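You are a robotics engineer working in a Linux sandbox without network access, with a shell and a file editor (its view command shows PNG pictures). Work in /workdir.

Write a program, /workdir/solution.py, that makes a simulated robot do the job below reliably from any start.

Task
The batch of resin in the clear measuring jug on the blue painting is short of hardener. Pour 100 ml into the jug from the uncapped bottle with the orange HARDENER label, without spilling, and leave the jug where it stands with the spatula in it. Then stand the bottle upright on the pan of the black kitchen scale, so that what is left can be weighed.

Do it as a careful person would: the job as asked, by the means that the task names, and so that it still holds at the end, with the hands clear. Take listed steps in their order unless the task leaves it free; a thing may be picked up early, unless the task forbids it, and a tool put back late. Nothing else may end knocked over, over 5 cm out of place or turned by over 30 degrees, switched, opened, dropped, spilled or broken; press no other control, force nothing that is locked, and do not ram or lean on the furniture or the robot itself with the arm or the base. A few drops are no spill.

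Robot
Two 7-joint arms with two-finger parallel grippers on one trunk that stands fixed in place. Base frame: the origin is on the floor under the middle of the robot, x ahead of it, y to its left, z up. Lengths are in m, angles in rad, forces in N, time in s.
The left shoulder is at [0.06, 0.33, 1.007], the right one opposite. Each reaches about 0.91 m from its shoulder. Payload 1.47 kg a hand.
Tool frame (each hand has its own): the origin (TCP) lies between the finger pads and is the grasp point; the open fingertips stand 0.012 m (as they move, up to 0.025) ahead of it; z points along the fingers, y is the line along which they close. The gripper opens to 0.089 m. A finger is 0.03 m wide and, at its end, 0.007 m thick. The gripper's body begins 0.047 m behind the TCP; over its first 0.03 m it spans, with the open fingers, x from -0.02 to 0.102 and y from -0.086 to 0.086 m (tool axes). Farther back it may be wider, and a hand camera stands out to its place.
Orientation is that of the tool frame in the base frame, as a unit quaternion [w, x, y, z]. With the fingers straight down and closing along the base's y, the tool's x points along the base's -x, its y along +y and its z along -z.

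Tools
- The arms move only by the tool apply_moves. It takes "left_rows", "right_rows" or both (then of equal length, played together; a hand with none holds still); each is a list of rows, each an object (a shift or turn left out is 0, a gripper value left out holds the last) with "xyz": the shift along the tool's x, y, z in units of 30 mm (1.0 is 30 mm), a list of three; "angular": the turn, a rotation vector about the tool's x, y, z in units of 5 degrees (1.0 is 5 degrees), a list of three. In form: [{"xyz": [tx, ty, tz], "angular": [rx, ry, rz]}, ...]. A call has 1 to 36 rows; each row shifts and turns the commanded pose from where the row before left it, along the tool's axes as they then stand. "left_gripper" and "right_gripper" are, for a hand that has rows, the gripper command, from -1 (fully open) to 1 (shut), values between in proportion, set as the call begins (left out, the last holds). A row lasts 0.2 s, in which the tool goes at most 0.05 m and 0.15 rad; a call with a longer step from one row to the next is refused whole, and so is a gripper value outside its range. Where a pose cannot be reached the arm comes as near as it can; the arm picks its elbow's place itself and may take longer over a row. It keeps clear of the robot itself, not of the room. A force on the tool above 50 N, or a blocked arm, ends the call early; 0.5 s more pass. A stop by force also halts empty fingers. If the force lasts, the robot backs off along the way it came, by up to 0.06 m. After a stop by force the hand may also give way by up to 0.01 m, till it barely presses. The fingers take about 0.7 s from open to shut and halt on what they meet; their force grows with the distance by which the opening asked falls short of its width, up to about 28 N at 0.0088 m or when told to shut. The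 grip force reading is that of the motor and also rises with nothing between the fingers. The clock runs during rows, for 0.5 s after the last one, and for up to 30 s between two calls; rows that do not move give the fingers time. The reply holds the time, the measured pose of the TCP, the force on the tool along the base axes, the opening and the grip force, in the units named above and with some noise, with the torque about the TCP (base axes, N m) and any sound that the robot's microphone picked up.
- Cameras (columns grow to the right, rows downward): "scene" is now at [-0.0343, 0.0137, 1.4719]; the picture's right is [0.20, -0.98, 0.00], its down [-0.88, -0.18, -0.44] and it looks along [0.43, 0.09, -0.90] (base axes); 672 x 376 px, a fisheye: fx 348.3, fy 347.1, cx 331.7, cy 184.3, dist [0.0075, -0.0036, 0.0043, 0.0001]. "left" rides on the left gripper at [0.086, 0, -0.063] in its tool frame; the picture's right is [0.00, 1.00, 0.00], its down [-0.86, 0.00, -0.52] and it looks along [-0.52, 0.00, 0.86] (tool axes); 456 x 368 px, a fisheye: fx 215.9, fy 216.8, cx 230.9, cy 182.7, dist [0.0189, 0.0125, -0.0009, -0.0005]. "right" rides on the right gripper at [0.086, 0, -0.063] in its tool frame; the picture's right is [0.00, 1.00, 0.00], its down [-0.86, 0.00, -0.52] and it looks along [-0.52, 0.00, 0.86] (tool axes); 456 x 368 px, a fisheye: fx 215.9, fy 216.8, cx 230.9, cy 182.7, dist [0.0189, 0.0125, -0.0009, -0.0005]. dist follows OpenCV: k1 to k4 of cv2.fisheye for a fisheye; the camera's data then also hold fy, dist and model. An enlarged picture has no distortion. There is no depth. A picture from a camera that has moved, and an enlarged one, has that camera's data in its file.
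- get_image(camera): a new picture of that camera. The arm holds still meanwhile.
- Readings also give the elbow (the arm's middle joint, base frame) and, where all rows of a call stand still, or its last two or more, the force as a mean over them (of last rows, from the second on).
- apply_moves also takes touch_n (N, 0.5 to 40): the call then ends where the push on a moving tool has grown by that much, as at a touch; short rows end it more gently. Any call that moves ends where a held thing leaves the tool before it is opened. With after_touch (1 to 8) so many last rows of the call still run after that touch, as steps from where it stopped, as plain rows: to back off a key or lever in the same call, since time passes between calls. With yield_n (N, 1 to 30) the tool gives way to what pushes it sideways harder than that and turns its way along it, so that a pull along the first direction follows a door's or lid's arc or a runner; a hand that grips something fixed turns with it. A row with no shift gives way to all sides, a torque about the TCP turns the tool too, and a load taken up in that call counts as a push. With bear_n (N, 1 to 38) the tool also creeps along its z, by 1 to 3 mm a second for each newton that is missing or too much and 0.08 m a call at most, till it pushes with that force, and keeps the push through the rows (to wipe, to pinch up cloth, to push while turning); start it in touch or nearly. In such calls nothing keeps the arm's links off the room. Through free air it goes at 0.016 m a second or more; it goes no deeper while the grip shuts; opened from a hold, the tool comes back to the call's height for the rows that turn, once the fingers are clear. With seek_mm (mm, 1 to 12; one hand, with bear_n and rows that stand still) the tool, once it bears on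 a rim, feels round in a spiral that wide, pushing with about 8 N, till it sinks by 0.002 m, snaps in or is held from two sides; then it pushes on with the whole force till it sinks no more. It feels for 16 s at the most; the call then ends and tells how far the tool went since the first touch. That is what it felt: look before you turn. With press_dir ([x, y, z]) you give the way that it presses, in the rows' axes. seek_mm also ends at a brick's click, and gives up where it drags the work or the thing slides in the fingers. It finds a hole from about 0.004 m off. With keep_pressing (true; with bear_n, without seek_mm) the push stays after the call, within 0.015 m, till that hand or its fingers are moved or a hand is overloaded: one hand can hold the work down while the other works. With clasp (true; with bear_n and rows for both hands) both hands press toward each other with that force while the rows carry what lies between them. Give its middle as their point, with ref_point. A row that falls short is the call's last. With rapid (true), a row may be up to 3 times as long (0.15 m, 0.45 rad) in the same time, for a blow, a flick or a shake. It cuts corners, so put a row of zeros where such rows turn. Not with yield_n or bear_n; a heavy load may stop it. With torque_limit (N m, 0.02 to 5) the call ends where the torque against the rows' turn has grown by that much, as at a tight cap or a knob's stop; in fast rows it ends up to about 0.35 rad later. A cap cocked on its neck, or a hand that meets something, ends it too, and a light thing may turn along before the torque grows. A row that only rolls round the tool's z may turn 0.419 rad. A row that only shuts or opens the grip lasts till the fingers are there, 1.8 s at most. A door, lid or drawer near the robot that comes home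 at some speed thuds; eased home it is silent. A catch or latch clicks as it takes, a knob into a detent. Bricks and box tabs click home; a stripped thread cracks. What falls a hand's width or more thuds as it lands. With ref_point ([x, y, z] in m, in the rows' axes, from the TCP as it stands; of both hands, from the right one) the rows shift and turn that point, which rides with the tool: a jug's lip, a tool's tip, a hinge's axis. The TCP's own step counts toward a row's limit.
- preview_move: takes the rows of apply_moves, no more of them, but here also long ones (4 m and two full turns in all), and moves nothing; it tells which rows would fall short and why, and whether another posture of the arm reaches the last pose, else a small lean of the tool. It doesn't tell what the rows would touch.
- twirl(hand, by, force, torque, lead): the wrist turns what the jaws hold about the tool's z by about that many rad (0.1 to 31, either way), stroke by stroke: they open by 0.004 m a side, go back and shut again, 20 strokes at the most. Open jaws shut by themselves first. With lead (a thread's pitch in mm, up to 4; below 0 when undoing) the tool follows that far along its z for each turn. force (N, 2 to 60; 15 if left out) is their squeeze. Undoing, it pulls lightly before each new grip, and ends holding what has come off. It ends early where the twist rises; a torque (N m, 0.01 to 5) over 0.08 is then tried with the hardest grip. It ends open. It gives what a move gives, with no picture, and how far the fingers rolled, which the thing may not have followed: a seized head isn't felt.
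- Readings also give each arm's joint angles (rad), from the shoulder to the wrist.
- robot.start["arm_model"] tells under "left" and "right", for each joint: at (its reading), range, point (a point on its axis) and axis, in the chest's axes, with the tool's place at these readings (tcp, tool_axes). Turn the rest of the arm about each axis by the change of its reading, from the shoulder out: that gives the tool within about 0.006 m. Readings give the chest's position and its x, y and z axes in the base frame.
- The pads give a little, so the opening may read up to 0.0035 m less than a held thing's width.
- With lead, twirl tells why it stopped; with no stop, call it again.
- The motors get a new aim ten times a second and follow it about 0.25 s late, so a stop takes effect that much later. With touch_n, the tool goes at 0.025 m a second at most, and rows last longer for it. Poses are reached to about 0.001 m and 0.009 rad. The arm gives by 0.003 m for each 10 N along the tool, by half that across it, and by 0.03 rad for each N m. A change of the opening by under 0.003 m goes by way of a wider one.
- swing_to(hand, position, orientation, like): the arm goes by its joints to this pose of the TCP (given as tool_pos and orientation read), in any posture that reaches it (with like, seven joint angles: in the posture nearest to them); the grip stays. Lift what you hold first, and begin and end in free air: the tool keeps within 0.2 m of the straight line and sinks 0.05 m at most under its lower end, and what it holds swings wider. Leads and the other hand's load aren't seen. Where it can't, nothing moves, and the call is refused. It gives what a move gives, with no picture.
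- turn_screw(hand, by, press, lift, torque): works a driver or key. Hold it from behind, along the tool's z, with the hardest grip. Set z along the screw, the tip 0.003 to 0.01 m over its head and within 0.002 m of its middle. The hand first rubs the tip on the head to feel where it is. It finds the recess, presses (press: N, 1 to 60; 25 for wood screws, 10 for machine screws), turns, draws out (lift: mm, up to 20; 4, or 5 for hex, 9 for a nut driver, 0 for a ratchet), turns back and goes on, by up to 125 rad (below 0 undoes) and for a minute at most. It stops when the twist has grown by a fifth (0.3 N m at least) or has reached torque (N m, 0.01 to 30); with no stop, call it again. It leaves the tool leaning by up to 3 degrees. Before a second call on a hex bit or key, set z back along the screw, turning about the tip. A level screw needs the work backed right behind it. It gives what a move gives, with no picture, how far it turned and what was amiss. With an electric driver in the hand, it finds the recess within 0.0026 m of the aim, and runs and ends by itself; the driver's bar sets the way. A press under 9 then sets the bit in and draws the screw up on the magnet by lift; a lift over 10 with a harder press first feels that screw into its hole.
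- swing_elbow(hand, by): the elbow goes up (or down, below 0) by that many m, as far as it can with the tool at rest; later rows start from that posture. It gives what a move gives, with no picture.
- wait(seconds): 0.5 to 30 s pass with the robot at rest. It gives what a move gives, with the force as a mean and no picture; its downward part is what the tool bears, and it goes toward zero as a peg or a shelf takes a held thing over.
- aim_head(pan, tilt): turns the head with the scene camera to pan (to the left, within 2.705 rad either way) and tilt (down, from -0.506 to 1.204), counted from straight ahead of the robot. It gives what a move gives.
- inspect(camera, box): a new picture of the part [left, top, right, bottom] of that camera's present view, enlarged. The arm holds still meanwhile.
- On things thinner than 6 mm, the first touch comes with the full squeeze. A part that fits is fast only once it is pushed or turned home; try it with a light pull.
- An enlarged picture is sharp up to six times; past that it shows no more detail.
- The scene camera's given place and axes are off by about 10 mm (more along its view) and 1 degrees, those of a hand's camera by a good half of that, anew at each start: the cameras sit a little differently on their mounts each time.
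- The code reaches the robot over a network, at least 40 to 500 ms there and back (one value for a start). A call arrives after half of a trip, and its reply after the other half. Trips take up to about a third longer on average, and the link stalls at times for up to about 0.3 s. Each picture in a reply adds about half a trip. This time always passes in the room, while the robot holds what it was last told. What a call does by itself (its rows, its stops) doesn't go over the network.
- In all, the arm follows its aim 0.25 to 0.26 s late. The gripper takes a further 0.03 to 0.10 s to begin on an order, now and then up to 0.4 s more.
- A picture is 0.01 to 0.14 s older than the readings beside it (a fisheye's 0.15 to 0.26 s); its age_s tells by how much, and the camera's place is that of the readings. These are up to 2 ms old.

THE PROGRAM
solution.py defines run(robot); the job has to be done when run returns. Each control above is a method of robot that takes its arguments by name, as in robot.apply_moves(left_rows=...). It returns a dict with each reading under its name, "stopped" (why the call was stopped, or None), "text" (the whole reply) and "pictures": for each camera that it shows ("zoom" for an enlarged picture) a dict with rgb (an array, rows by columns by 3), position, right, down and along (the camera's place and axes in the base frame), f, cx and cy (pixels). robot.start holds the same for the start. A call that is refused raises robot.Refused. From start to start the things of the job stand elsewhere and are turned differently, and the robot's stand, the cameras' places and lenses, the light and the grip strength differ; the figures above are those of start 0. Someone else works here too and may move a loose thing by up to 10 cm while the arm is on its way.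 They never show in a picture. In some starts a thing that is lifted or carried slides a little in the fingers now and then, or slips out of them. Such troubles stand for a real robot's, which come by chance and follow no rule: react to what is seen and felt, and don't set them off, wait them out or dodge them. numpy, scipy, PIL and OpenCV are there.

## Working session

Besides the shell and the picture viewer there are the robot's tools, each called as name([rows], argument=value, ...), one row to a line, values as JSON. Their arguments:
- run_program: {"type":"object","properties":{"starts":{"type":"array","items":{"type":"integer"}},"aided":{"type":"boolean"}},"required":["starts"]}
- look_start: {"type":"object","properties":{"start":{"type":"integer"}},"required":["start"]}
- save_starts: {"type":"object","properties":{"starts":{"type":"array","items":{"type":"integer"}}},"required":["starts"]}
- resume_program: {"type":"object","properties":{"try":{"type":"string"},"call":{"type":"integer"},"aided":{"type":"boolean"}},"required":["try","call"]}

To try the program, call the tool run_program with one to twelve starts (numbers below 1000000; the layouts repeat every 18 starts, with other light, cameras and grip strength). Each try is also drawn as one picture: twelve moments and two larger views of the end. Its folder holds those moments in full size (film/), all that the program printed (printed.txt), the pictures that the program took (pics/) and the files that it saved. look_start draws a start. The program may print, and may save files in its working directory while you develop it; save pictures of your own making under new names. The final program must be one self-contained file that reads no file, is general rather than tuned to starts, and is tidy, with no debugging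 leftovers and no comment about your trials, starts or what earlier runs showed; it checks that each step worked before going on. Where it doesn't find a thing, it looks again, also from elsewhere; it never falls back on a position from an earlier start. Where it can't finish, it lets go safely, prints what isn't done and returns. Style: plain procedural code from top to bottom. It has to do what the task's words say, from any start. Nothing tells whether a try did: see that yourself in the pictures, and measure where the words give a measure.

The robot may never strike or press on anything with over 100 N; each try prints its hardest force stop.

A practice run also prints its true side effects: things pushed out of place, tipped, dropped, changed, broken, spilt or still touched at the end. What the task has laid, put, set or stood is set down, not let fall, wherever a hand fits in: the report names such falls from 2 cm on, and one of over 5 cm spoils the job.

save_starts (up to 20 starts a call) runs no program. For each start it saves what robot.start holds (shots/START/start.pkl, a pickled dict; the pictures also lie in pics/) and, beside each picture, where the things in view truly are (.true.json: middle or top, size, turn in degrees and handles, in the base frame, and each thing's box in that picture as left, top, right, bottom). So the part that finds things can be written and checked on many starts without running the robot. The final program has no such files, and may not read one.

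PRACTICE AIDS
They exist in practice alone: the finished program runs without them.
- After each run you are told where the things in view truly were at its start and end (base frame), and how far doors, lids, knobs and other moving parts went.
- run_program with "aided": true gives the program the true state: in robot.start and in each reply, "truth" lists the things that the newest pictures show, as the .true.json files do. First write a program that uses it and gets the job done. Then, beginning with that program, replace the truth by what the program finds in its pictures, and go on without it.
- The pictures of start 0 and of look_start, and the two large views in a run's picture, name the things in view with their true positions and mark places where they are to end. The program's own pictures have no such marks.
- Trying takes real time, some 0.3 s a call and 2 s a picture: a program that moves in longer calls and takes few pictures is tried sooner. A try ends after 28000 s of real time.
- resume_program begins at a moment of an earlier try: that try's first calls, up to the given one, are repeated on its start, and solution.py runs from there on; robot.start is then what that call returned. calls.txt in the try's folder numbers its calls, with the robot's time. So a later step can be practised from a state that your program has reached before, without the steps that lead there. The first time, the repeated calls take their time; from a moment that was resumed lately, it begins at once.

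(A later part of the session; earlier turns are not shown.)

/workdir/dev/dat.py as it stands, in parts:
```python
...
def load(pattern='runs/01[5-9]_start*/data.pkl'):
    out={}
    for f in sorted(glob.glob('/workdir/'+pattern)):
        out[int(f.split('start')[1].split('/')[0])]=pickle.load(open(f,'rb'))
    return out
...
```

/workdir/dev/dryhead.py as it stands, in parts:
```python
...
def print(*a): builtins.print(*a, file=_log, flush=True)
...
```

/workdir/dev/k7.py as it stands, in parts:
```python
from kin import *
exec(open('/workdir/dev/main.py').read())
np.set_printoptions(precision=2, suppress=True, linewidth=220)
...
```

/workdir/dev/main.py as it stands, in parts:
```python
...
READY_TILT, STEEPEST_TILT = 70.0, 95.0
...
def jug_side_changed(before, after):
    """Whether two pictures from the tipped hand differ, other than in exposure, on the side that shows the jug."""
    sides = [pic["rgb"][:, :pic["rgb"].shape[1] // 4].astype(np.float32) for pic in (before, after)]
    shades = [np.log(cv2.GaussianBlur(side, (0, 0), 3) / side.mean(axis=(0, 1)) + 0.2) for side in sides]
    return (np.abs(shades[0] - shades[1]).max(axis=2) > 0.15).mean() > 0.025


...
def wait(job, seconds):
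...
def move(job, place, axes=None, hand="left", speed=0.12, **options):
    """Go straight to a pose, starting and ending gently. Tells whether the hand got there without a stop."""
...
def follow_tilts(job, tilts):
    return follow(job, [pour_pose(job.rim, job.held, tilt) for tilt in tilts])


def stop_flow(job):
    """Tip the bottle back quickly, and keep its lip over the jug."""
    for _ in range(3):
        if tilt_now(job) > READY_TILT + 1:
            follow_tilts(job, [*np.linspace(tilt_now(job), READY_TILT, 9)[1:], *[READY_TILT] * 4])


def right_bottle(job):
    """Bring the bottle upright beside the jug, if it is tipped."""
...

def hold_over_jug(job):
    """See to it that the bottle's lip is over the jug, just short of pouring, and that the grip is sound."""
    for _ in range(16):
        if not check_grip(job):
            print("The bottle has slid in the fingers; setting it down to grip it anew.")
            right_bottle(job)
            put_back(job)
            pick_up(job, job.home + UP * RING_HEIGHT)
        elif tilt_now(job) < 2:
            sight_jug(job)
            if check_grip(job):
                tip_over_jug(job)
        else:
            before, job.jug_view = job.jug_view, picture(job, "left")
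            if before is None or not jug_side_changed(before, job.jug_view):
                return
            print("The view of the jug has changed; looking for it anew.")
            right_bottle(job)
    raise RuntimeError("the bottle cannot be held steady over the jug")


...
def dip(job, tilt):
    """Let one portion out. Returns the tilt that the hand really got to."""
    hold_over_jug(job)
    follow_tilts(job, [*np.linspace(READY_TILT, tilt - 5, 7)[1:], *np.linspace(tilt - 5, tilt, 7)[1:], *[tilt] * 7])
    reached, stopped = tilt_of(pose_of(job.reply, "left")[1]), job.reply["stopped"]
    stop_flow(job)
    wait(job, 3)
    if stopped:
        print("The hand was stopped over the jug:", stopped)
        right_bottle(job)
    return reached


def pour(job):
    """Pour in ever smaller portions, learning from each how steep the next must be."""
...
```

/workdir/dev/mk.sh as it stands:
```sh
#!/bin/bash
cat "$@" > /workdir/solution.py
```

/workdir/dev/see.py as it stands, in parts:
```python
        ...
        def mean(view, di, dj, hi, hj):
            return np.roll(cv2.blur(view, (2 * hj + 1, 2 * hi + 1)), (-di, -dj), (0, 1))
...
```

View /workdir/view/jv.png

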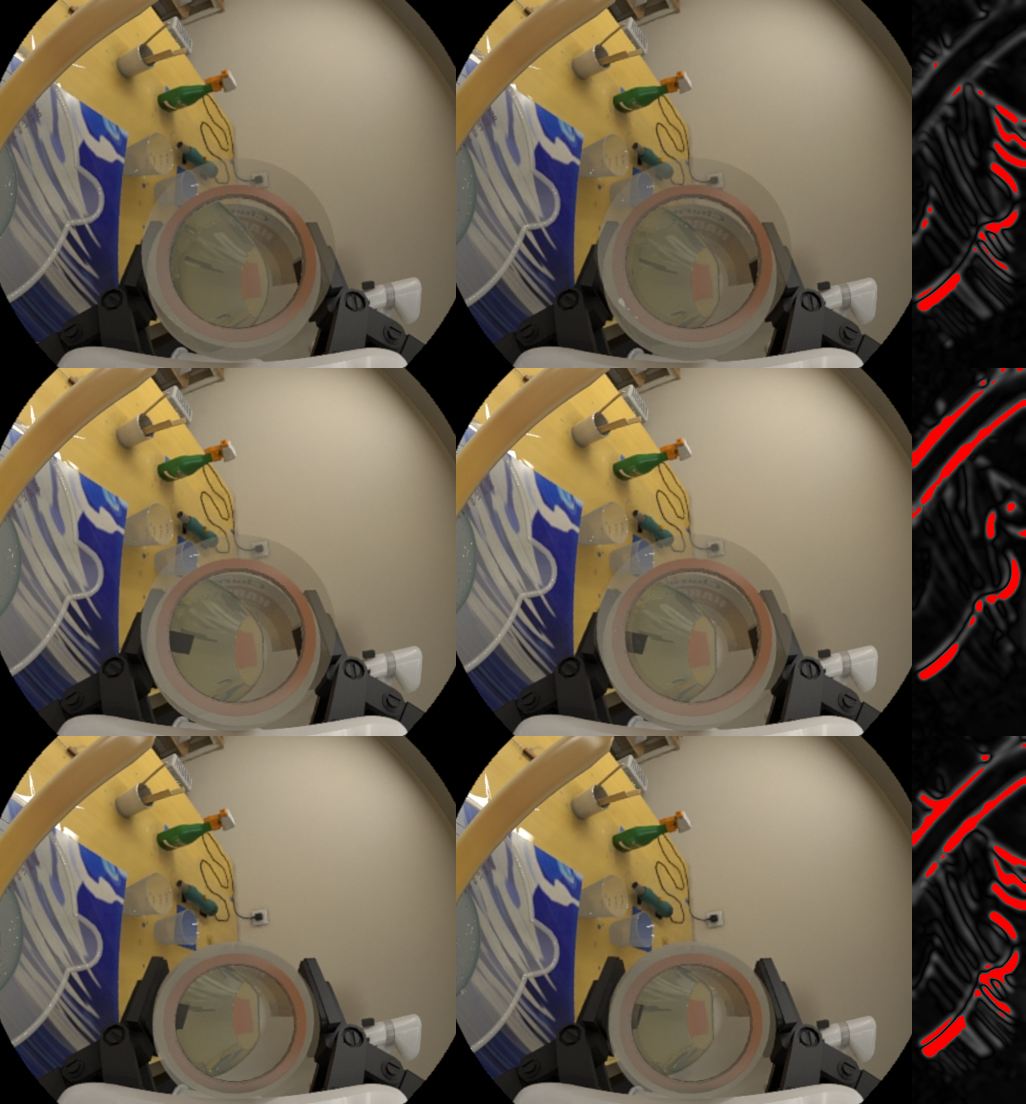

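```bash
cd /workdir; grep "held\|peak" runs/030_start55/log.txt | cut -c1-110; grep -l "jug_side_changed\|changed" dev/p1*.py; cat dev/p14.py | head -50
```

```text
  held 0.48 [-0.3  0.1 -1.9] tilt 0 open 0.0887 0.1 36.3
  held 0.51 [-1.7 -0.4 -2.9] tilt 70 open 0.0685 26.5 58.9
  peak 87.33 87.07 [0.3 0.5 0.1] [1.283, -1.684, -1.211, 2.716, -1.866, 0.325, 2.086] 190.8
  held 0.46 [-2.5 -0.4 -4.6] tilt 1 open 0.0678 26.4 205.0
  held 0.47 [-2.9 -0.4 -2.9] tilt 70 open 0.0678 27.0 215.3
  peak 87.94 87.89 [-0.6 -1.  -0.8] [1.3, -1.698, -1.208, 2.712, -1.901, 0.335, 2.126] 252.1
  held 0.45 [-4.1  0.  -8.7] tilt 2 open 0.0672 26.5 266.3
  held 0.41 [ -7.3  -0.5 -11.6] tilt 70 open 0.0672 26.5 276.5
  peak 87.98 87.81 [-1.  -1.7 -0.3] [1.299, -1.679, -1.216, 2.691, -1.873, 0.311, 2.096] 313.1
  peak 86.18 86.24 [-0.3 -0.8 -1.3] [1.309, -1.712, -1.208, 2.698, -1.841, 0.358, 2.032] 437.9
  held 0.38 [ -8.9  -0.1 -16.9] tilt 5 open 0.0672 26.6 584.3
  held 0.48 [-0.5 -1.  -1. ] tilt 0 open 0.0887 0.0 611.7
  held 0.42 [-3.9 -0.4 -5.6] tilt 3 open 0.0671 27.4 620.1
import sys, glob, os, json, numpy as np
from PIL import Image
np.set_printoptions(precision=1,suppress=True,linewidth=200)
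for d in ('019_start113','019_start112','019_start108'):
    fs=sorted(glob.glob(f'/workdir/runs/{d}/pics/*_left.json')); last=None; print(d)
    for f in fs:
        j=json.load(open(f)); p=np.array(j['position'])*1000
        if j['right'][2]>0.8 and (last is None or np.linalg.norm(p-last)>0.3): print('  ',os.path.basename(f),p,np.array(j['along'])*100); last=p
rows=[]
for d,ks in (('019_start113',(45,72,77,84,88,103,107)),):
    ims=[np.array(Image.open(f'/workdir/runs/{d}/pics/{k:03d}_left.png').convert('RGB'))[140:,110:350] for k in ks]
    rows.append(np.hstack(ims))
Image.fromarray(np.vstack(rows)).save('/workdir/view/chg.png')
```

```bash
cd /workdir; cat > dev/p16.py <<'E'
import cv2, numpy as np, sys, glob, json, os
from PIL import Image
from scipy import ndimage
def score(a,b,size):
    sides=[p[:, :p.shape[1]//4].astype(np.float32) for p in (a,b)]
    old,new=[np.log(cv2.GaussianBlur(s,(0,0),3)/s.mean(axis=(0,1))+0.2) for s in sides]
    k=np.ones((size,size),np.uint8)
    return (np.maximum(new-cv2.dilate(old,k),cv2.erode(old,k)-new).max(axis=2)>.15).mean()
R=[]
for d in sorted(glob.glob('/workdir/runs/019_*')+glob.glob('/workdir/runs/020_*')+glob.glob('/workdir/runs/030_*')):
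    P=[]
    for f in sorted(glob.glob(d+'/pics/*_left.json')):
        j=json.load(open(f))
        if j['right'][2]>0.8: P.append((np.array(j['position']),np.array(j['along']),f[:-5]+'.png'))
    for a,b in zip(P,P[1:]):
        dist=np.linalg.norm(a[0]-b[0])*1000; ang=np.degrees(np.linalg.norm(a[1]-b[1]))
        if dist>0.3:
            A,B=(np.array(Image.open(x[2]).convert('RGB')) for x in (a,b))
            R.append((dist,ang,*[score(A,B,s)*100 for s in (1,3,5)],os.path.basename(d),os.path.basename(b[2])))
for r in sorted(R):
    if r[2]>1.5 or r[0]>2.5: print('%.1f mm %.2f deg  %.1f %.1f %.1f %s %s'%r)
print(len(R))
E
python3 dev/p16.py
```

```text
0.5 mm 0.17 deg  1.6 0.0 0.0 020_start37 128_left.png
0.8 mm 0.22 deg  2.6 1.8 1.3 030_start71 147_left.png
1.0 mm 0.20 deg  2.1 0.3 0.0 030_start48 129_left.png
1.4 mm 0.34 deg  8.7 3.1 2.5 030_start71 192_left.png
1.4 mm 0.36 deg  2.6 0.5 0.4 020_start39 116_left.png
1.4 mm 0.66 deg  1.9 0.1 0.1 019_start113 088_left.png
1.5 mm 0.22 deg  5.8 1.2 0.2 020_start39 151_left.png
1.5 mm 0.38 deg  2.4 0.1 0.0 020_start39 101_left.png
1.6 mm 0.18 deg  3.0 1.5 0.7 030_start71 183_left.png
1.6 mm 0.10 deg  2.8 0.1 0.0 030_start55 150_left.png
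1.7 mm 0.41 deg  1.5 0.0 0.0 019_start109 124_left.png
1.7 mm 0.04 deg  2.1 0.2 0.0 030_start48 074_left.png
1.7 mm 0.18 deg  4.3 1.2 0.3 030_start55 077_left.png
1.8 mm 0.06 deg  2.2 0.0 0.0 020_start37 073_left.png
1.8 mm 0.26 deg  2.2 0.2 0.0 030_start55 129_left.png
2.0 mm 0.27 deg  7.0 2.5 0.0 030_start55 098_left.png
2.2 mm 0.15 deg  4.3 0.7 0.1 020_start39 160_left.png
2.4 mm 0.39 deg  2.2 0.0 0.0 030_start55 087_left.png
3.0 mm 0.14 deg  5.6 1.6 0.0 030_start55 159_left.png
3.0 mm 0.36 deg  9.7 3.1 1.1 030_start55 119_left.png
3.3 mm 0.39 deg  3.0 1.5 0.7 019_start112 078_left.png
3.3 mm 0.64 deg  4.0 1.4 0.7 019_start113 077_left.png
4.0 mm 0.40 deg  5.7 1.6 0.6 020_start39 130_left.png
4.4 mm 0.34 deg  10.4 2.1 0.8 020_start53 074_left.png
4.4 mm 0.47 deg  14.1 7.4 3.0 020_start39 121_left.png
5.0 mm 0.17 deg  15.3 10.6 6.8 030_start55 108_left.png
5.1 mm 0.29 deg  7.5 3.1 2.0 019_start113 107_left.png
7.2 mm 0.11 deg  25.1 16.1 10.4 020_start53 083_left.png
8.1 mm 0.23 deg  27.8 21.2 16.1 020_start53 135_left.png
59
```

```bash
cd /workdir; ls runs/030_start71/pics | grep -v json | sed -n '/14[0-9]_\|1[89][0-9]_/p' | tr '\n' ' '; cat > dev/p15.py <<'E'
import cv2, numpy as np, sys
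from PIL import Image
def L(r,n): return np.array(Image.open(f'/workdir/runs/{r}/pics/{n:03d}_left.png').convert('RGB'))
def diff(a,b,size=5):
    sides=[p[:, :p.shape[1]//4].astype(np.float32) for p in (a,b)]
    old,new=[np.log(cv2.GaussianBlur(s,(0,0),3)/s.mean(axis=(0,1))+0.2) for s in sides]
    k=np.ones((size,size),np.uint8)
    return np.maximum(new-cv2.dilate(old,k),cv2.erode(old,k)-new).max(axis=2)
import glob, os
rows=[]
for r,b in (('030_start71',147),('030_start71',192)):
    a=max(int(os.path.basename(f)[:3]) for f in glob.glob(f'/workdir/runs/{r}/pics/*_left.png') if int(os.path.basename(f)[:3])<b)
    A,B=L(r,a),L(r,b); d=diff(A,B); print(a,b,(d>.15).mean(),(d>.3).mean())
    D=np.repeat(np.clip(d*600,0,255).astype(np.uint8)[...,None],3,2); D[d>.15]=[255,0,0]
    rows.append(np.hstack([A,B,D]))
Image.fromarray(np.vstack(rows)).save('/workdir/view/jv.png')
E
python3 dev/p15.py
```

```text
140_left.png 141_left.png 143_left.png 145_left.png 147_left.png 148_left.png 183_left.png 184_left.png 186_left.png 188_left.png 189_left.png 192_left.png 193_left.png 197_left.png 198_left.png 145 147 0.7506674294431731 0.5612366514111365
189 192 0.7693792906178489 0.5871233790999237
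```

View /workdir/view/jv.png

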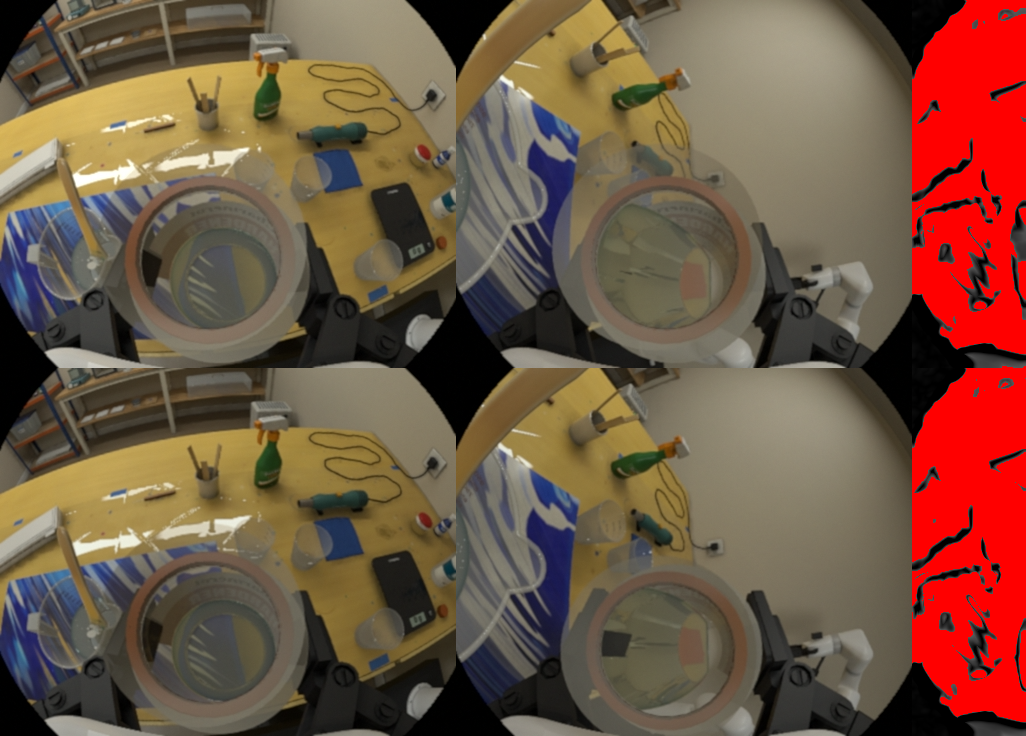

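```bash
cd /workdir; python3 - <<'E'
p='/workdir/dev/main.py'; s=open(p).read()
def rep(a,b):
    global s
    assert s.count(a)==1,(a,s.count(a)); s=s.replace(a,b)
rep('''    """Whether two pictures from the tipped hand differ, other than in exposure, on the side that shows the jug."""
    sides = [pic["rgb"][:, :pic["rgb"].shape[1] // 4].astype(np.float32) for pic in (before, after)]
    shades = [np.log(cv2.GaussianBlur(side, (0, 0), 3) / side.mean(axis=(0, 1)) + 0.2) for side in sides]
    return (np.abs(shades[0] - shades[1]).max(axis=2) > 0.15).mean() > 0.025
''','''    """Whether two pictures from the tipped hand differ on the jug's side, beyond exposure and a shift of two pixels."""
    sides = [pic["rgb"][:, :pic["rgb"].shape[1] // 4].astype(np.float32) for pic in (before, after)]
    old, new = (np.log(cv2.GaussianBlur(side, (0, 0), 3) / side.mean(axis=(0, 1)) + 0.2) for side in sides)
    window = np.ones((5, 5), np.uint8)
    change = np.maximum(new - cv2.dilate(old, window), cv2.erode(old, window) - new)
    return (change.max(axis=2) > 0.15).mean() > 0.02
''')
rep('''    hold_over_jug(job)
    follow_tilts(job, [*np.linspace(READY_TILT, tilt - 5, 7)''','''    hold_over_jug(job)
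    ready = job.aim["left"]
    follow_tilts(job, [*np.linspace(READY_TILT, tilt - 5, 7)''')
rep('''        print("The hand was stopped over the jug:", stopped)
        right_bottle(job)
    return reached
''','''        print("The hand was stopped over the jug:", stopped)
        right_bottle(job)
    else:
        move(job, *ready, speed=0.02)
    return reached
''')
open(p,'w').write(s)
E
awk 'length>120' dev/main.py; sed -n '/^def dip/,/^def pour/p' dev/main.py; python3 -m pyflakes dev/main.py 2>&1 | head
```

```text
def dip(job, tilt):
    """Let one portion out. Returns the tilt that the hand really got to."""
    hold_over_jug(job)
    ready = job.aim["left"]
    follow_tilts(job, [*np.linspace(READY_TILT, tilt - 5, 7)[1:], *np.linspace(tilt - 5, tilt, 7)[1:], *[tilt] * 7])
    reached, stopped = tilt_of(pose_of(job.reply, "left")[1]), job.reply["stopped"]
    stop_flow(job)
    wait(job, 3)
    if stopped:
        print("The hand was stopped over the jug:", stopped)
        right_bottle(job)
    else:
        move(job, *ready, speed=0.02)
    return reached


def pour(job):
python3.13: No module named pyflakes
```

```bash
cd /workdir; python3 - <<'E'
p='/workdir/dev/main.py'; s=open(p).read()
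def rep(a,b):
    global s
    assert s.count(a)==1,(a,s.count(a)); s=s.replace(a,b)
rep('''    stop_flow(job)
    wait(job, 3)
    if stopped:''','''    stop_flow(job)
    move(job, *ready, speed=0.02)
    wait(job, 3)
    if stopped:''')
rep('''    else:
        move(job, *ready, speed=0.02)
    return reached''','''    return reached''')
open(p,'w').write(s)
import ast,re
t=ast.parse(s)
names=[n.name for n in t.body if isinstance(n,ast.FunctionDef)]+[x.id for n in t.body if isinstance(n,ast.Assign) for tg in n.targets for x in ast.walk(tg) if isinstance(x,ast.Name)]
print('unused:',[n for n in names if len(re.findall(r'\b'+n+r'\b',s))<2])
E
cp dev/main.py dev/main_v10.py; sh dev/mk.sh dev/main.py; cmp solution.py dev/main.py
```

```text
unused: []
```

run_program(starts=[114,115,116,117,118,119,120,121,122,123,124,125], aided=false)

```text
start 114: the program ran to its end; ended at 549 s after 128 calls; force stops 0; side effects: none; picture: runs/031_start114/film.png
truly, at the start (base frame, m): hardener bottle middle [0.565, -0.08, 0.951], turned 23.0 degrees; measuring jug middle [0.541, 0.441, 1.009], turned -90.0 degrees; kitchen scale pan top [0.538, -0.27, 0.878], turned -90.0 degrees; mixing cup middle [0.45, -0.1, 0.906], turned -90.0 degrees; stand cup middle [0.449, 0.227, 0.89], turned -70.0 degrees
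truly, at the end (base frame, m): hardener bottle middle [0.54, -0.268, 0.969], turned 7.0 degrees; measuring jug middle [0.541, 0.441, 1.009], turned -90.0 degrees; kitchen scale pan top [0.538, -0.27, 0.878], turned -90.0 degrees; lid middle [0.52, -0.45, 1.038], turned -115.0 degrees; mixing cup middle [0.45, -0.1, 0.906], turned -90.0 degrees; kitchen scale middle [0.52, -0.27, 0.869], turned -90.0 degrees; kitchen scale tare button middle [0.434, -0.325, 0.879], slid to -0.0 (shut 0.0, open 0.002); resin bottle middle [0.52, -0.45, 0.951], turned -115.0 degrees; lid middle [0.42, -0.4, 0.868], turned -90.0 degrees; mixing cup middle [0.67, 0.0, 0.906], turned -90.0 degrees; notched spreader middle [0.471, 0.054, 0.861], turned -98.0 degrees; microfibre cloth middle [0.714, -0.128, 0.863], its own corners [[0.653, -0.063, 0.863], [0.651, -0.183, 0.866], [0.771, -0.192, 0.863], [0.773, -0.071, 0.863]], 100% lying open
truly, parts that move: kitchen scale tare button slides from 0 (shut) to 2 (open) mm: -0 at the start, -0 to -0 on the way, -0 at the end; heat gun switch slides from 0 (shut) to 12 (open) mm: 0 at the start, 0 to 0 on the way, 0 at the end; fourth drawer slides from 0 (shut) to 360 (open) mm: 0 at the start, 0 to 0 on the way, 0 at the end; alcohol spray bottle trigger turns from 0 (shut) to 20 (open) degrees: -0 at the start, -0 to -0 on the way, -0 at the end; dial turns from 0 (shut) to 355 (open) degrees: 0 at the start, 0 to 0 on the way, 0 at the end; fifth drawer slides from 0 (shut) to 360 (open) mm: 0 at the start, 0 to 0 on the way, 0 at the end
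Tipped to 87.0 degrees: 55 g poured so far.
Tipped to 88.1 degrees: 77 g poured so far.
Tipped to 88.1 degrees: 95 g poured so far.
Tipped to 86.3 degrees: 102 g poured so far.
Done: about 102 g of hardener poured, and the bottle stands on the scale.

start 115: the program ran to its end; ended at 595 s after 140 calls; force stops 0; side effects: none; picture: runs/031_start115/film.png
truly, at the start (base frame, m): hardener bottle middle [0.553, 0.055, 0.951], turned -101.0 degrees; measuring jug middle [0.491, 0.391, 1.009], turned -90.0 degrees; kitchen scale pan top [0.488, -0.32, 0.878], turned -90.0 degrees; mixing cup middle [0.4, -0.15, 0.906], turned -90.0 degrees; silicone spatula middle [0.526, 0.362, 1.048], turned -106.0 degrees; stand cup middle [0.399, 0.177, 0.89], turned -70.0 degrees
truly, at the end (base frame, m): hardener bottle middle [0.482, -0.324, 0.969], turned -138.0 degrees; measuring jug middle [0.491, 0.391, 1.009], turned -90.0 degrees; lid middle [0.47, -0.5, 1.038], turned -115.0 degrees; mixing cup middle [0.4, -0.15, 0.906], turned -90.0 degrees; kitchen scale middle [0.47, -0.32, 0.869], turned -90.0 degrees; kitchen scale tare button middle [0.384, -0.375, 0.879], slid to -0.0 (shut 0.0, open 0.002); resin bottle middle [0.47, -0.5, 0.951], turned -115.0 degrees; lid middle [0.37, -0.45, 0.868], turned -90.0 degrees; mixing cup middle [0.62, -0.05, 0.906], turned -90.0 degrees; notched spreader middle [0.421, 0.004, 0.861], turned -98.0 degrees; microfibre cloth middle [0.664, -0.178, 0.863], its own corners [[0.603, -0.113, 0.863], [0.601, -0.233, 0.866], [0.721, -0.242, 0.863], [0.723, -0.121, 0.863]], 100% lying open
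truly, parts that move: kitchen scale tare button slides from 0 (shut) to 2 (open) mm: -0 at the start, -0 to -0 on the way, -0 at the end; fourth drawer slides from 0 (shut) to 360 (open) mm: 0 at the start, 0 to 0 on the way, 0 at the end; alcohol spray bottle trigger turns from 0 (shut) to 20 (open) degrees: -0 at the start, -0 to -0 on the way, -0 at the end; heat gun switch slides from 0 (shut) to 12 (open) mm: 0 at the start, 0 to 0 on the way, 0 at the end; dial turns from 0 (shut) to 355 (open) degrees: 0 at the start, 0 to 0 on the way, 0 at the end; fifth drawer slides from 0 (shut) to 360 (open) mm: 0 at the start, 0 to 0 on the way, 0 at the end
Tipped to 87.0 degrees: 56 g poured so far.
Tipped to 87.7 degrees: 88 g poured so far.
Tipped to 86.6 degrees: 91 g poured so far.
Tipped to 86.2 degrees: 96 g poured so far.
Done: about 96 g of hardener poured, and the bottle stands on the scale.

start 116: the program ran to its end; ended at 726 s after 166 calls; force stops 0; side effects: none; picture: runs/031_start116/film.png
truly, at the start (base frame, m): hardener bottle middle [0.573, -0.112, 0.951], turned -9.0 degrees; measuring jug middle [0.541, 0.441, 1.009], turned -90.0 degrees; kitchen scale pan top [0.538, -0.27, 0.878], turned -90.0 degrees; mixing cup middle [0.45, -0.1, 0.906], turned -90.0 degrees; stand cup middle [0.449, 0.227, 0.89], turned -70.0 degrees
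truly, at the end (base frame, m): hardener bottle middle [0.55, -0.283, 0.969], turned -19.0 degrees; measuring jug middle [0.541, 0.441, 1.009], turned -90.0 degrees; kitchen scale pan top [0.538, -0.27, 0.878], turned -90.0 degrees; lid middle [0.52, -0.45, 1.038], turned -115.0 degrees; mixing cup middle [0.45, -0.1, 0.906], turned -90.0 degrees; kitchen scale tare button middle [0.434, -0.325, 0.879], slid to -0.0 (shut 0.0, open 0.002); kitchen scale middle [0.52, -0.27, 0.869], turned -90.0 degrees; resin bottle middle [0.52, -0.45, 0.951], turned -115.0 degrees; lid middle [0.42, -0.4, 0.868], turned -90.0 degrees; mixing cup middle [0.67, 0.0, 0.906], turned -90.0 degrees; notched spreader middle [0.471, 0.054, 0.861], turned -98.0 degrees; microfibre cloth middle [0.714, -0.128, 0.863], its own corners [[0.653, -0.063, 0.863], [0.651, -0.183, 0.866], [0.771, -0.192, 0.863], [0.773, -0.071, 0.863]], 100% lying open
truly, parts that move: kitchen scale tare button slides from 0 (shut) to 2 (open) mm: -0 at the start, -0 to -0 on the way, -0 at the end; heat gun switch slides from 0 (shut) to 12 (open) mm: 0 at the start, 0 to 0 on the way, 0 at the end; fourth drawer slides from 0 (shut) to 360 (open) mm: 0 at the start, 0 to 0 on the way, 0 at the end; alcohol spray bottle trigger turns from 0 (shut) to 20 (open) degrees: -0 at the start, -0 to -0 on the way, -0 at the end; dial turns from 0 (shut) to 355 (open) degrees: 0 at the start, 0 to 0 on the way, 0 at the end; fifth drawer slides from 0 (shut) to 360 (open) mm: 0 at the start, 0 to 0 on the way, 0 at the end
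The bottle slipped; setting it down to grip it anew.
Tipped to 87.0 degrees: 56 g poured so far.
Tipped to 87.6 degrees: 84 g poured so far.
Tipped to 86.5 degrees: 95 g poured so far.
Tipped to 85.4 degrees: 94 g poured so far.
Tipped to 85.7 degrees: 96 g poured so far.
Done: about 96 g of hardener poured, and the bottle stands on the scale.

start 117: the program ran to its end; ended at 524 s after 128 calls; force stops 0; side effects: none; picture: runs/031_start117/film.png
truly, at the start (base frame, m): hardener bottle middle [0.531, -0.171, 0.951], turned -3.0 degrees; measuring jug middle [0.491, 0.391, 1.009], turned -90.0 degrees; kitchen scale pan top [0.488, -0.32, 0.878], turned -90.0 degrees; stand cup middle [0.399, 0.177, 0.89], turned -70.0 degrees; silicone spatula middle [0.526, 0.362, 1.048], turned -106.0 degrees; mixing cup middle [0.4, -0.15, 0.906], turned -90.0 degrees; notched spreader middle [0.421, 0.004, 0.861], turned -98.0 degrees
truly, at the end (base frame, m): hardener bottle middle [0.485, -0.323, 0.969], turned -17.0 degrees; measuring jug middle [0.491, 0.391, 1.009], turned -90.0 degrees; kitchen scale pan top [0.488, -0.32, 0.878], turned -90.0 degrees; lid middle [0.47, -0.5, 1.038], turned -115.0 degrees; mixing cup middle [0.4, -0.15, 0.906], turned -90.0 degrees; kitchen scale middle [0.47, -0.32, 0.869], turned -90.0 degrees; kitchen scale tare button middle [0.384, -0.375, 0.879], slid to -0.0 (shut 0.0, open 0.002); resin bottle middle [0.47, -0.5, 0.951], turned -115.0 degrees; lid middle [0.37, -0.45, 0.868], turned -90.0 degrees; mixing cup middle [0.62, -0.05, 0.906], turned -90.0 degrees; notched spreader middle [0.421, 0.004, 0.861], turned -98.0 degrees; microfibre cloth middle [0.664, -0.178, 0.863], its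 own corners [[0.603, -0.113, 0.863], [0.601, -0.233, 0.866], [0.721, -0.242, 0.863], [0.723, -0.121, 0.863]], 100% lying open
truly, parts that move: kitchen scale tare button slides from 0 (shut) to 2 (open) mm: -0 at the start, -0 to -0 on the way, -0 at the end; heat gun switch slides from 0 (shut) to 12 (open) mm: 0 at the start, 0 to 0 on the way, 0 at the end; fourth drawer slides from 0 (shut) to 360 (open) mm: 0 at the start, 0 to 0 on the way, 0 at the end; alcohol spray bottle trigger turns from 0 (shut) to 20 (open) degrees: -0 at the start, -0 to -0 on the way, -0 at the end; dial turns from 0 (shut) to 355 (open) degrees: 0 at the start, 0 to 0 on the way, 0 at the end; fifth drawer slides from 0 (shut) to 360 (open) mm: 0 at the start, 0 to 0 on the way, 0 at the end
Tipped to 86.8 degrees: 52 g poured so far.
Tipped to 88.0 degrees: 78 g poured so far.
Tipped to 87.5 degrees: 93 g poured so far.
Tipped to 86.1 degrees: 97 g poured so far.
Done: about 97 g of hardener poured, and the bottle stands on the scale.

start 118: the program ran to its end; ended at 445 s after 124 calls; force stops 0; side effects: none; picture: runs/031_start118/film.png
truly, at the start (base frame, m): hardener bottle middle [0.569, 0.019, 0.951], turned 163.0 degrees; measuring jug middle [0.541, 0.441, 1.009], turned -90.0 degrees; kitchen scale pan top [0.538, -0.27, 0.878], turned -90.0 degrees; mixing cup middle [0.45, -0.1, 0.906], turned -90.0 degrees; stand cup middle [0.449, 0.227, 0.89], turned -70.0 degrees
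truly, at the end (base frame, m): hardener bottle middle [0.556, -0.28, 0.969], turned 132.0 degrees; measuring jug middle [0.541, 0.441, 1.009], turned -90.0 degrees; kitchen scale pan top [0.538, -0.27, 0.878], turned -90.0 degrees; lid middle [0.52, -0.45, 1.038], turned -115.0 degrees; mixing cup middle [0.45, -0.1, 0.906], turned -90.0 degrees; kitchen scale middle [0.52, -0.27, 0.869], turned -90.0 degrees; kitchen scale tare button middle [0.434, -0.325, 0.879], slid to -0.0 (shut 0.0, open 0.002); resin bottle middle [0.52, -0.45, 0.951], turned -115.0 degrees; lid middle [0.42, -0.4, 0.868], turned -90.0 degrees; mixing cup middle [0.67, 0.0, 0.906], turned -90.0 degrees; microfibre cloth middle [0.714, -0.128, 0.863], its own corners [[0.653, -0.063, 0.863], [0.651, -0.183, 0.866], [0.771, -0.192, 0.863], [0.773, -0.071, 0.863]], 100% lying open; notched spreader middle [0.471, 0.054, 0.861], turned -98.0 degrees
truly, parts that move: fourth drawer slides from 0 (shut) to 360 (open) mm: 0 at the start, 0 to 0 on the way, 0 at the end; kitchen scale tare button slides from 0 (shut) to 2 (open) mm: -0 at the start, -0 to -0 on the way, -0 at the end; heat gun switch slides from 0 (shut) to 12 (open) mm: 0 at the start, 0 to 0 on the way, 0 at the end; alcohol spray bottle trigger turns from 0 (shut) to 20 (open) degrees: -0 at the start, -0 to -0 on the way, -0 at the end; dial turns from 0 (shut) to 355 (open) degrees: 0 at the start, 0 to 0 on the way, 0 at the end; fifth drawer slides from 0 (shut) to 360 (open) mm: 0 at the start, 0 to 0 on the way, 0 at the end
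The bottle slipped; setting it down to grip it anew.
Tipped to 87.4 degrees: 57 g poured so far.
Tipped to 87.9 degrees: 75 g poured so far.
Tipped to 87.9 degrees: 96 g poured so far.
Done: about 96 g of hardener poured, and the bottle stands on the scale.

start 119: the program ran to its end; ended at 498 s after 118 calls; force stops 0; side effects: none; picture: runs/031_start119/film.png
truly, at the start (base frame, m): hardener bottle middle [0.514, 0.023, 0.951], turned 167.0 degrees; measuring jug middle [0.491, 0.391, 1.009], turned -90.0 degrees; kitchen scale pan top [0.488, -0.32, 0.878], turned -90.0 degrees; mixing cup middle [0.4, -0.15, 0.906], turned -90.0 degrees; stand cup middle [0.399, 0.177, 0.89], turned -70.0 degrees; silicone spatula middle [0.526, 0.362, 1.048], turned -106.0 degrees
truly, at the end (base frame, m): hardener bottle middle [0.483, -0.321, 0.969], turned 133.0 degrees; measuring jug middle [0.491, 0.391, 1.009], turned -90.0 degrees; lid middle [0.47, -0.5, 1.038], turned -115.0 degrees; mixing cup middle [0.4, -0.15, 0.906], turned -90.0 degrees; kitchen scale middle [0.47, -0.32, 0.869], turned -90.0 degrees; kitchen scale tare button middle [0.384, -0.375, 0.879], slid to -0.0 (shut 0.0, open 0.002); resin bottle middle [0.47, -0.5, 0.951], turned -115.0 degrees; lid middle [0.37, -0.45, 0.868], turned -90.0 degrees; mixing cup middle [0.62, -0.05, 0.906], turned -90.0 degrees; notched spreader middle [0.421, 0.004, 0.861], turned -98.0 degrees; microfibre cloth middle [0.664, -0.178, 0.863], its own corners [[0.603, -0.113, 0.863], [0.601, -0.233, 0.866], [0.721, -0.242, 0.863], [0.723, -0.121, 0.863]], 100% lying open
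truly, parts that move: kitchen scale tare button slides from 0 (shut) to 2 (open) mm: -0 at the start, -0 to -0 on the way, -0 at the end; fourth drawer slides from 0 (shut) to 360 (open) mm: 0 at the start, 0 to 0 on the way, 0 at the end; heat gun switch slides from 0 (shut) to 12 (open) mm: 0 at the start, 0 to 0 on the way, 0 at the end; alcohol spray bottle trigger turns from 0 (shut) to 20 (open) degrees: -0 at the start, -0 to -0 on the way, -0 at the end; dial turns from 0 (shut) to 355 (open) degrees: 0 at the start, 0 to 0 on the way, 0 at the end; fifth drawer slides from 0 (shut) to 360 (open) mm: 0 at the start, 0 to 0 on the way, 0 at the end
Tipped to 87.2 degrees: 53 g poured so far.
Tipped to 88.4 degrees: 85 g poured so far.
Tipped to 86.8 degrees: 96 g poured so far.
Done: about 96 g of hardener poured, and the bottle stands on the scale.

start 120: the program ran to its end; ended at 700 s after 154 calls; force stops 0; side effects: none; picture: runs/031_start120/film.png
truly, at the start (base frame, m): hardener bottle middle [0.596, 0.105, 0.951], turned -121.0 degrees; measuring jug middle [0.541, 0.441, 1.009], turned -90.0 degrees; kitchen scale pan top [0.538, -0.27, 0.878], turned -90.0 degrees; silicone spatula middle [0.576, 0.412, 1.048], turned -106.0 degrees; mixing cup middle [0.45, -0.1, 0.906], turned -90.0 degrees; stand cup middle [0.449, 0.227, 0.89], turned -70.0 degrees
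truly, at the end (base frame, m): hardener bottle middle [0.542, -0.28, 0.969], turned -169.0 degrees; measuring jug middle [0.541, 0.441, 1.009], turned -90.0 degrees; kitchen scale pan top [0.538, -0.27, 0.878], turned -90.0 degrees; lid middle [0.52, -0.45, 1.038], turned -115.0 degrees; mixing cup middle [0.45, -0.1, 0.906], turned -90.0 degrees; kitchen scale tare button middle [0.434, -0.325, 0.879], slid to -0.0 (shut 0.0, open 0.002); kitchen scale middle [0.52, -0.27, 0.869], turned -90.0 degrees; resin bottle middle [0.52, -0.45, 0.951], turned -115.0 degrees; lid middle [0.42, -0.4, 0.868], turned -90.0 degrees; mixing cup middle [0.67, 0.0, 0.906], turned -90.0 degrees; microfibre cloth middle [0.714, -0.128, 0.863], its own corners [[0.653, -0.063, 0.863], [0.651, -0.183, 0.866], [0.771, -0.192, 0.863], [0.773, -0.071, 0.863]], 100% lying open; notched spreader middle [0.471, 0.054, 0.861], turned -98.0 degrees
truly, parts that move: fourth drawer slides from 0 (shut) to 360 (open) mm: 0 at the start, 0 to 0 on the way, 0 at the end; alcohol spray bottle trigger turns from 0 (shut) to 20 (open) degrees: -0 at the start, -0 to -0 on the way, -0 at the end; heat gun switch slides from 0 (shut) to 12 (open) mm: 0 at the start, 0 to 0 on the way, 0 at the end; kitchen scale tare button slides from 0 (shut) to 2 (open) mm: -0 at the start, -0 to -0 on the way, -0 at the end; dial turns from 0 (shut) to 355 (open) degrees: 0 at the start, 0 to 0 on the way, 0 at the end; fifth drawer slides from 0 (shut) to 360 (open) mm: 0 at the start, 0 to 0 on the way, 0 at the end
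Tipped to 86.9 degrees: 53 g poured so far.
Tipped to 87.9 degrees: 85 g poured so far.
Tipped to 86.6 degrees: 91 g poured so far.
Tipped to 86.3 degrees: 94 g poured so far.
Tipped to 85.9 degrees: 99 g poured so far.
Done: about 99 g of hardener poured, and the bottle stands on the scale.

start 121: the program ran to its end; ended at 638 s after 136 calls; force stops 0; side effects: none; picture: runs/031_start121/film.png
truly, at the start (base frame, m): hardener bottle middle [0.497, -0.043, 0.951], turned -96.0 degrees; measuring jug middle [0.491, 0.441, 1.009], turned -90.0 degrees; kitchen scale pan top [0.488, -0.27, 0.878], turned -90.0 degrees; mixing cup middle [0.4, -0.1, 0.906], turned -90.0 degrees; stand cup middle [0.399, 0.227, 0.89], turned -70.0 degrees; silicone spatula middle [0.526, 0.412, 1.048], turned -106.0 degrees
truly, at the end (base frame, m): hardener bottle middle [0.493, -0.275, 0.969], turned -113.0 degrees; measuring jug middle [0.491, 0.441, 1.009], turned -90.0 degrees; kitchen scale pan top [0.488, -0.27, 0.878], turned -90.0 degrees; lid middle [0.47, -0.45, 1.038], turned -115.0 degrees; mixing cup middle [0.4, -0.1, 0.906], turned -90.0 degrees; kitchen scale middle [0.47, -0.27, 0.869], turned -90.0 degrees; kitchen scale tare button middle [0.384, -0.325, 0.879], slid to -0.0 (shut 0.0, open 0.002); resin bottle middle [0.47, -0.45, 0.951], turned -115.0 degrees; lid middle [0.37, -0.4, 0.868], turned -90.0 degrees; mixing cup middle [0.62, 0.0, 0.906], turned -90.0 degrees; notched spreader middle [0.421, 0.054, 0.861], turned -98.0 degrees; microfibre cloth middle [0.664, -0.128, 0.863], its own corners [[0.603, -0.063, 0.863], [0.601, -0.183, 0.866], [0.721, -0.192, 0.863], [0.723, -0.071, 0.863]], 100% lying open
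truly, parts that move: kitchen scale tare button slides from 0 (shut) to 2 (open) mm: -0 at the start, -0 to -0 on the way, -0 at the end; fourth drawer slides from 0 (shut) to 360 (open) mm: 0 at the start, 0 to 0 on the way, 0 at the end; heat gun switch slides from 0 (shut) to 12 (open) mm: 0 at the start, 0 to 0 on the way, 0 at the end; dial turns from 0 (shut) to 355 (open) degrees: 0 at the start, 0 to 0 on the way, 0 at the end; fifth drawer slides from 0 (shut) to 360 (open) mm: 0 at the start, 0 to 0 on the way, 0 at the end
Tipped to 87.1 degrees: 56 g poured so far.
Tipped to 87.9 degrees: 86 g poured so far.
Tipped to 86.7 degrees: 92 g poured so far.
Tipped to 86.5 degrees: 97 g poured so far.
Done: about 97 g of hardener poured, and the bottle stands on the scale.

start 122: the program ran to its end; ended at 621 s after 163 calls; force stops 0; side effects: none; picture: runs/031_start122/film.png
truly, at the start (base frame, m): hardener bottle middle [0.543, -0.224, 0.951], turned 31.0 degrees; measuring jug middle [0.491, 0.341, 1.009], turned -90.0 degrees; kitchen scale pan top [0.488, -0.37, 0.878], turned -90.0 degrees; mixing cup middle [0.4, -0.2, 0.906], turned -90.0 degrees; stand cup middle [0.399, 0.127, 0.89], turned -70.0 degrees; silicone spatula middle [0.526, 0.312, 1.048], turned -106.0 degrees; lid middle [0.47, -0.55, 1.038], turned -115.0 degrees
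truly, at the end (base frame, m): hardener bottle middle [0.496, -0.386, 0.969], turned 31.0 degrees; measuring jug middle [0.491, 0.341, 1.009], turned -90.0 degrees; kitchen scale pan top [0.488, -0.37, 0.878], turned -90.0 degrees; lid middle [0.47, -0.55, 1.038], turned -115.0 degrees; mixing cup middle [0.4, -0.2, 0.906], turned -90.0 degrees; kitchen scale middle [0.47, -0.37, 0.869], turned -90.0 degrees; kitchen scale tare button middle [0.384, -0.425, 0.879], slid to -0.0 (shut 0.0, open 0.002); resin bottle middle [0.47, -0.55, 0.951], turned -115.0 degrees; lid middle [0.37, -0.5, 0.868], turned -90.0 degrees; mixing cup middle [0.62, -0.1, 0.906], turned -90.0 degrees; microfibre cloth middle [0.664, -0.228, 0.863], its own corners [[0.603, -0.163, 0.863], [0.601, -0.283, 0.866], [0.721, -0.292, 0.863], [0.723, -0.171, 0.863]], 100% lying open; notched spreader middle [0.421, -0.046, 0.861], turned -98.0 degrees
truly, parts that move: kitchen scale tare button slides from 0 (shut) to 2 (open) mm: -0 at the start, -0 to -0 on the way, -0 at the end; heat gun switch slides from 0 (shut) to 12 (open) mm: 0 at the start, 0 to 0 on the way, 0 at the end; fourth drawer slides from 0 (shut) to 360 (open) mm: 0 at the start, 0 to 0 on the way, 0 at the end; alcohol spray bottle trigger turns from 0 (shut) to 20 (open) degrees: -0 at the start, -0 to -0 on the way, -0 at the end; dial turns from 0 (shut) to 355 (open) degrees: 0 at the start, 0 to 0 on the way, 0 at the end; fifth drawer slides from 0 (shut) to 360 (open) mm: 0 at the start, 0 to 0 on the way, 0 at the end
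The bottle slipped; setting it down to grip it anew.
The bottle slipped; setting it down to grip it anew.
Tipped to 87.2 degrees: 57 g poured so far.
Tipped to 87.8 degrees: 82 g poured so far.
Tipped to 87.2 degrees: 90 g poured so far.
Tipped to 86.7 degrees: 97 g poured so far.
Done: about 97 g of hardener poured, and the bottle stands on the scale.

start 123: the program ran to its end; ended at 414 s after 110 calls; force stops 0; side effects: none; picture: runs/031_start123/film.png
truly, at the start (base frame, m): hardener bottle middle [0.522, -0.145, 0.951], turned -108.0 degrees; measuring jug middle [0.491, 0.341, 1.009], turned -90.0 degrees; kitchen scale pan top [0.488, -0.37, 0.878], turned -90.0 degrees; silicone spatula middle [0.526, 0.312, 1.048], turned -106.0 degrees; mixing cup middle [0.4, -0.2, 0.906], turned -90.0 degrees; stand cup middle [0.399, 0.127, 0.89], turned -70.0 degrees
truly, at the end (base frame, m): hardener bottle middle [0.503, -0.389, 0.969], turned -118.0 degrees; measuring jug middle [0.491, 0.341, 1.009], turned -90.0 degrees; kitchen scale pan top [0.488, -0.37, 0.878], turned -90.0 degrees; lid middle [0.47, -0.55, 1.038], turned -115.0 degrees; mixing cup middle [0.4, -0.2, 0.906], turned -90.0 degrees; kitchen scale middle [0.47, -0.37, 0.869], turned -90.0 degrees; kitchen scale tare button middle [0.384, -0.425, 0.879], slid to -0.0 (shut 0.0, open 0.002); resin bottle middle [0.47, -0.55, 0.951], turned -115.0 degrees; lid middle [0.37, -0.5, 0.868], turned -90.0 degrees; mixing cup middle [0.62, -0.1, 0.906], turned -90.0 degrees; microfibre cloth middle [0.664, -0.228, 0.863], its own corners [[0.603, -0.163, 0.863], [0.601, -0.283, 0.866], [0.721, -0.292, 0.863], [0.723, -0.171, 0.863]], 100% lying open; notched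 spreader middle [0.421, -0.046, 0.861], turned -98.0 degrees
truly, parts that move: kitchen scale tare button slides from 0 (shut) to 2 (open) mm: -0 at the start, -0 to -0 on the way, -0 at the end; heat gun switch slides from 0 (shut) to 12 (open) mm: 0 at the start, 0 to 0 on the way, 0 at the end; fourth drawer slides from 0 (shut) to 360 (open) mm: 0 at the start, 0 to 0 on the way, 0 at the end; alcohol spray bottle trigger turns from 0 (shut) to 20 (open) degrees: -0 at the start, -0 to -0 on the way, -0 at the end; dial turns from 0 (shut) to 355 (open) degrees: 0 at the start, 0 to 0 on the way, 0 at the end; fifth drawer slides from 0 (shut) to 360 (open) mm: 0 at the start, 0 to 0 on the way, 0 at the end
Tipped to 87.2 degrees: 48 g poured so far.
Tipped to 88.6 degrees: 76 g poured so far.
Tipped to 88.5 degrees: 96 g poured so far.
Done: about 96 g of hardener poured, and the bottle stands on the scale.

start 124: the program ran to its end; ended at 587 s after 136 calls; force stops 0; side effects: none; picture: runs/031_start124/film.png
truly, at the start (base frame, m): hardener bottle middle [0.55, -0.14, 0.951], turned 0.0 degrees; measuring jug middle [0.541, 0.391, 1.009], turned -89.0 degrees; kitchen scale pan top [0.538, -0.32, 0.878], turned -90.0 degrees; stand cup middle [0.449, 0.177, 0.89], turned -70.0 degrees; mixing cup middle [0.45, -0.15, 0.906], turned -90.0 degrees; silicone spatula middle [0.576, 0.362, 1.048], turned -106.0 degrees
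truly, at the end (base frame, m): hardener bottle middle [0.542, -0.322, 0.969], turned -15.0 degrees; measuring jug middle [0.541, 0.391, 1.009], turned -89.0 degrees; kitchen scale pan top [0.538, -0.32, 0.878], turned -90.0 degrees; lid middle [0.52, -0.5, 1.038], turned -115.0 degrees; mixing cup middle [0.45, -0.15, 0.906], turned -90.0 degrees; kitchen scale middle [0.52, -0.32, 0.869], turned -90.0 degrees; kitchen scale tare button middle [0.434, -0.375, 0.879], slid to -0.0 (shut 0.0, open 0.002); resin bottle middle [0.52, -0.5, 0.951], turned -115.0 degrees; lid middle [0.42, -0.45, 0.868], turned -90.0 degrees; mixing cup middle [0.67, -0.05, 0.906], turned -90.0 degrees; notched spreader middle [0.471, 0.004, 0.861], turned -98.0 degrees; microfibre cloth middle [0.714, -0.178, 0.863], its own corners [[0.653, -0.112, 0.863], [0.651, -0.233, 0.866], [0.771, -0.242, 0.863], [0.773, -0.121, 0.863]], 100% lying open
truly, parts that move: kitchen scale tare button slides from 0 (shut) to 2 (open) mm: -0 at the start, -0 to -0 on the way, -0 at the end; heat gun switch slides from 0 (shut) to 12 (open) mm: 0 at the start, 0 to 0 on the way, 0 at the end; fourth drawer slides from 0 (shut) to 360 (open) mm: 0 at the start, 0 to 0 on the way, 0 at the end; dial turns from 0 (shut) to 355 (open) degrees: 0 at the start, 0 to 0 on the way, 0 at the end; fifth drawer slides from 0 (shut) to 360 (open) mm: 0 at the start, 0 to 0 on the way, 0 at the end
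Tipped to 87.3 degrees: 54 g poured so far.
Tipped to 88.4 degrees: 88 g poured so far.
Tipped to 87.0 degrees: 93 g poured so far.
Tipped to 86.0 degrees: 96 g poured so far.
Done: about 96 g of hardener poured, and the bottle stands on the scale.

start 125: the program ran to its end; ended at 604 s after 147 calls; force stops 0; side effects: none; picture: runs/031_start125/film.png
truly, at the start (base frame, m): hardener bottle middle [0.461, 0.109, 0.951], turned 90.0 degrees; measuring jug middle [0.441, 0.441, 1.009], turned -89.0 degrees; kitchen scale pan top [0.438, -0.27, 0.878], turned -90.0 degrees; lid middle [0.42, -0.45, 1.038], turned -115.0 degrees; silicone spatula middle [0.476, 0.412, 1.048], turned -106.0 degrees; resin bottle middle [0.42, -0.45, 0.951], turned -115.0 degrees; stand cup middle [0.349, 0.227, 0.89], turned -70.0 degrees; kitchen scale tare button middle [0.334, -0.325, 0.879], slid to -0.0 (shut 0.0, open 0.002); lid middle [0.32, -0.4, 0.868], turned -90.0 degrees; kitchen scale middle [0.42, -0.27, 0.869], turned -90.0 degrees
truly, at the end (base frame, m): hardener bottle middle [0.436, -0.28, 0.969], turned 34.0 degrees; kitchen scale pan top [0.438, -0.27, 0.878], turned -90.0 degrees; lid middle [0.42, -0.45, 1.038], turned -115.0 degrees; mixing cup middle [0.35, -0.1, 0.906], turned -90.0 degrees; kitchen scale middle [0.42, -0.27, 0.869], turned -90.0 degrees; kitchen scale tare button middle [0.334, -0.325, 0.879], slid to -0.0 (shut 0.0, open 0.002); resin bottle middle [0.42, -0.45, 0.951], turned -115.0 degrees; lid middle [0.32, -0.4, 0.868], turned -90.0 degrees; mixing cup middle [0.57, 0.0, 0.906], turned -90.0 degrees; notched spreader middle [0.371, 0.054, 0.861], turned -98.0 degrees; microfibre cloth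 middle [0.614, -0.128, 0.863], its own corners [[0.553, -0.062, 0.863], [0.551, -0.183, 0.866], [0.671, -0.192, 0.863], [0.673, -0.071, 0.863]], 100% lying open
truly, parts that move: kitchen scale tare button slides from 0 (shut) to 2 (open) mm: -0 at the start, -0 to -0 on the way, -0 at the end; fourth drawer slides from 0 (shut) to 360 (open) mm: 0 at the start, 0 to 0 on the way, 0 at the end; alcohol spray bottle trigger turns from 0 (shut) to 20 (open) degrees: -0 at the start, -0 to -0 on the way, -0 at the end; heat gun switch slides from 0 (shut) to 12 (open) mm: 0 at the start, 0 to 0 on the way, 0 at the end; dial turns from 0 (shut) to 355 (open) degrees: 0 at the start, 0 to 0 on the way, 0 at the end; fifth drawer slides from 0 (shut) to 360 (open) mm: 0 at the start, 0 to 0 on the way, 0 at the end
The bottle slipped; setting it down to grip it anew.
Tipped to 87.2 degrees: 57 g poured so far.
Tipped to 87.9 degrees: 84 g poured so far.
Tipped to 87.0 degrees: 95 g poured so far.
Tipped to 85.8 degrees: 98 g poured so far.
Done: about 98 g of hardener poured, and the bottle stands on the scale.
```

```bash
cd /workdir; cmp solution.py dev/main.py && echo same; python3 - <<'E'
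import glob, os
from PIL import Image, ImageDraw
dirs = sorted(glob.glob('/workdir/runs/031_*'))
tiles=[]
for d in dirs:
    z = sorted(glob.glob(d+'/pics/*_zoom.png'))[-1]
    im = Image.open(z).convert('RGB').rotate(180).resize((440,440), Image.LANCZOS)
    ImageDraw.Draw(im).text((5,5), os.path.basename(d), fill=(255,0,0))
    tiles.append(im)
out=Image.new('RGB',(440*4,440*3))
for i,t in enumerate(tiles): out.paste(t,((i%4)*440,(i//4)*440))
out.save('/workdir/view/disp.png')
E
```

```text
same
```

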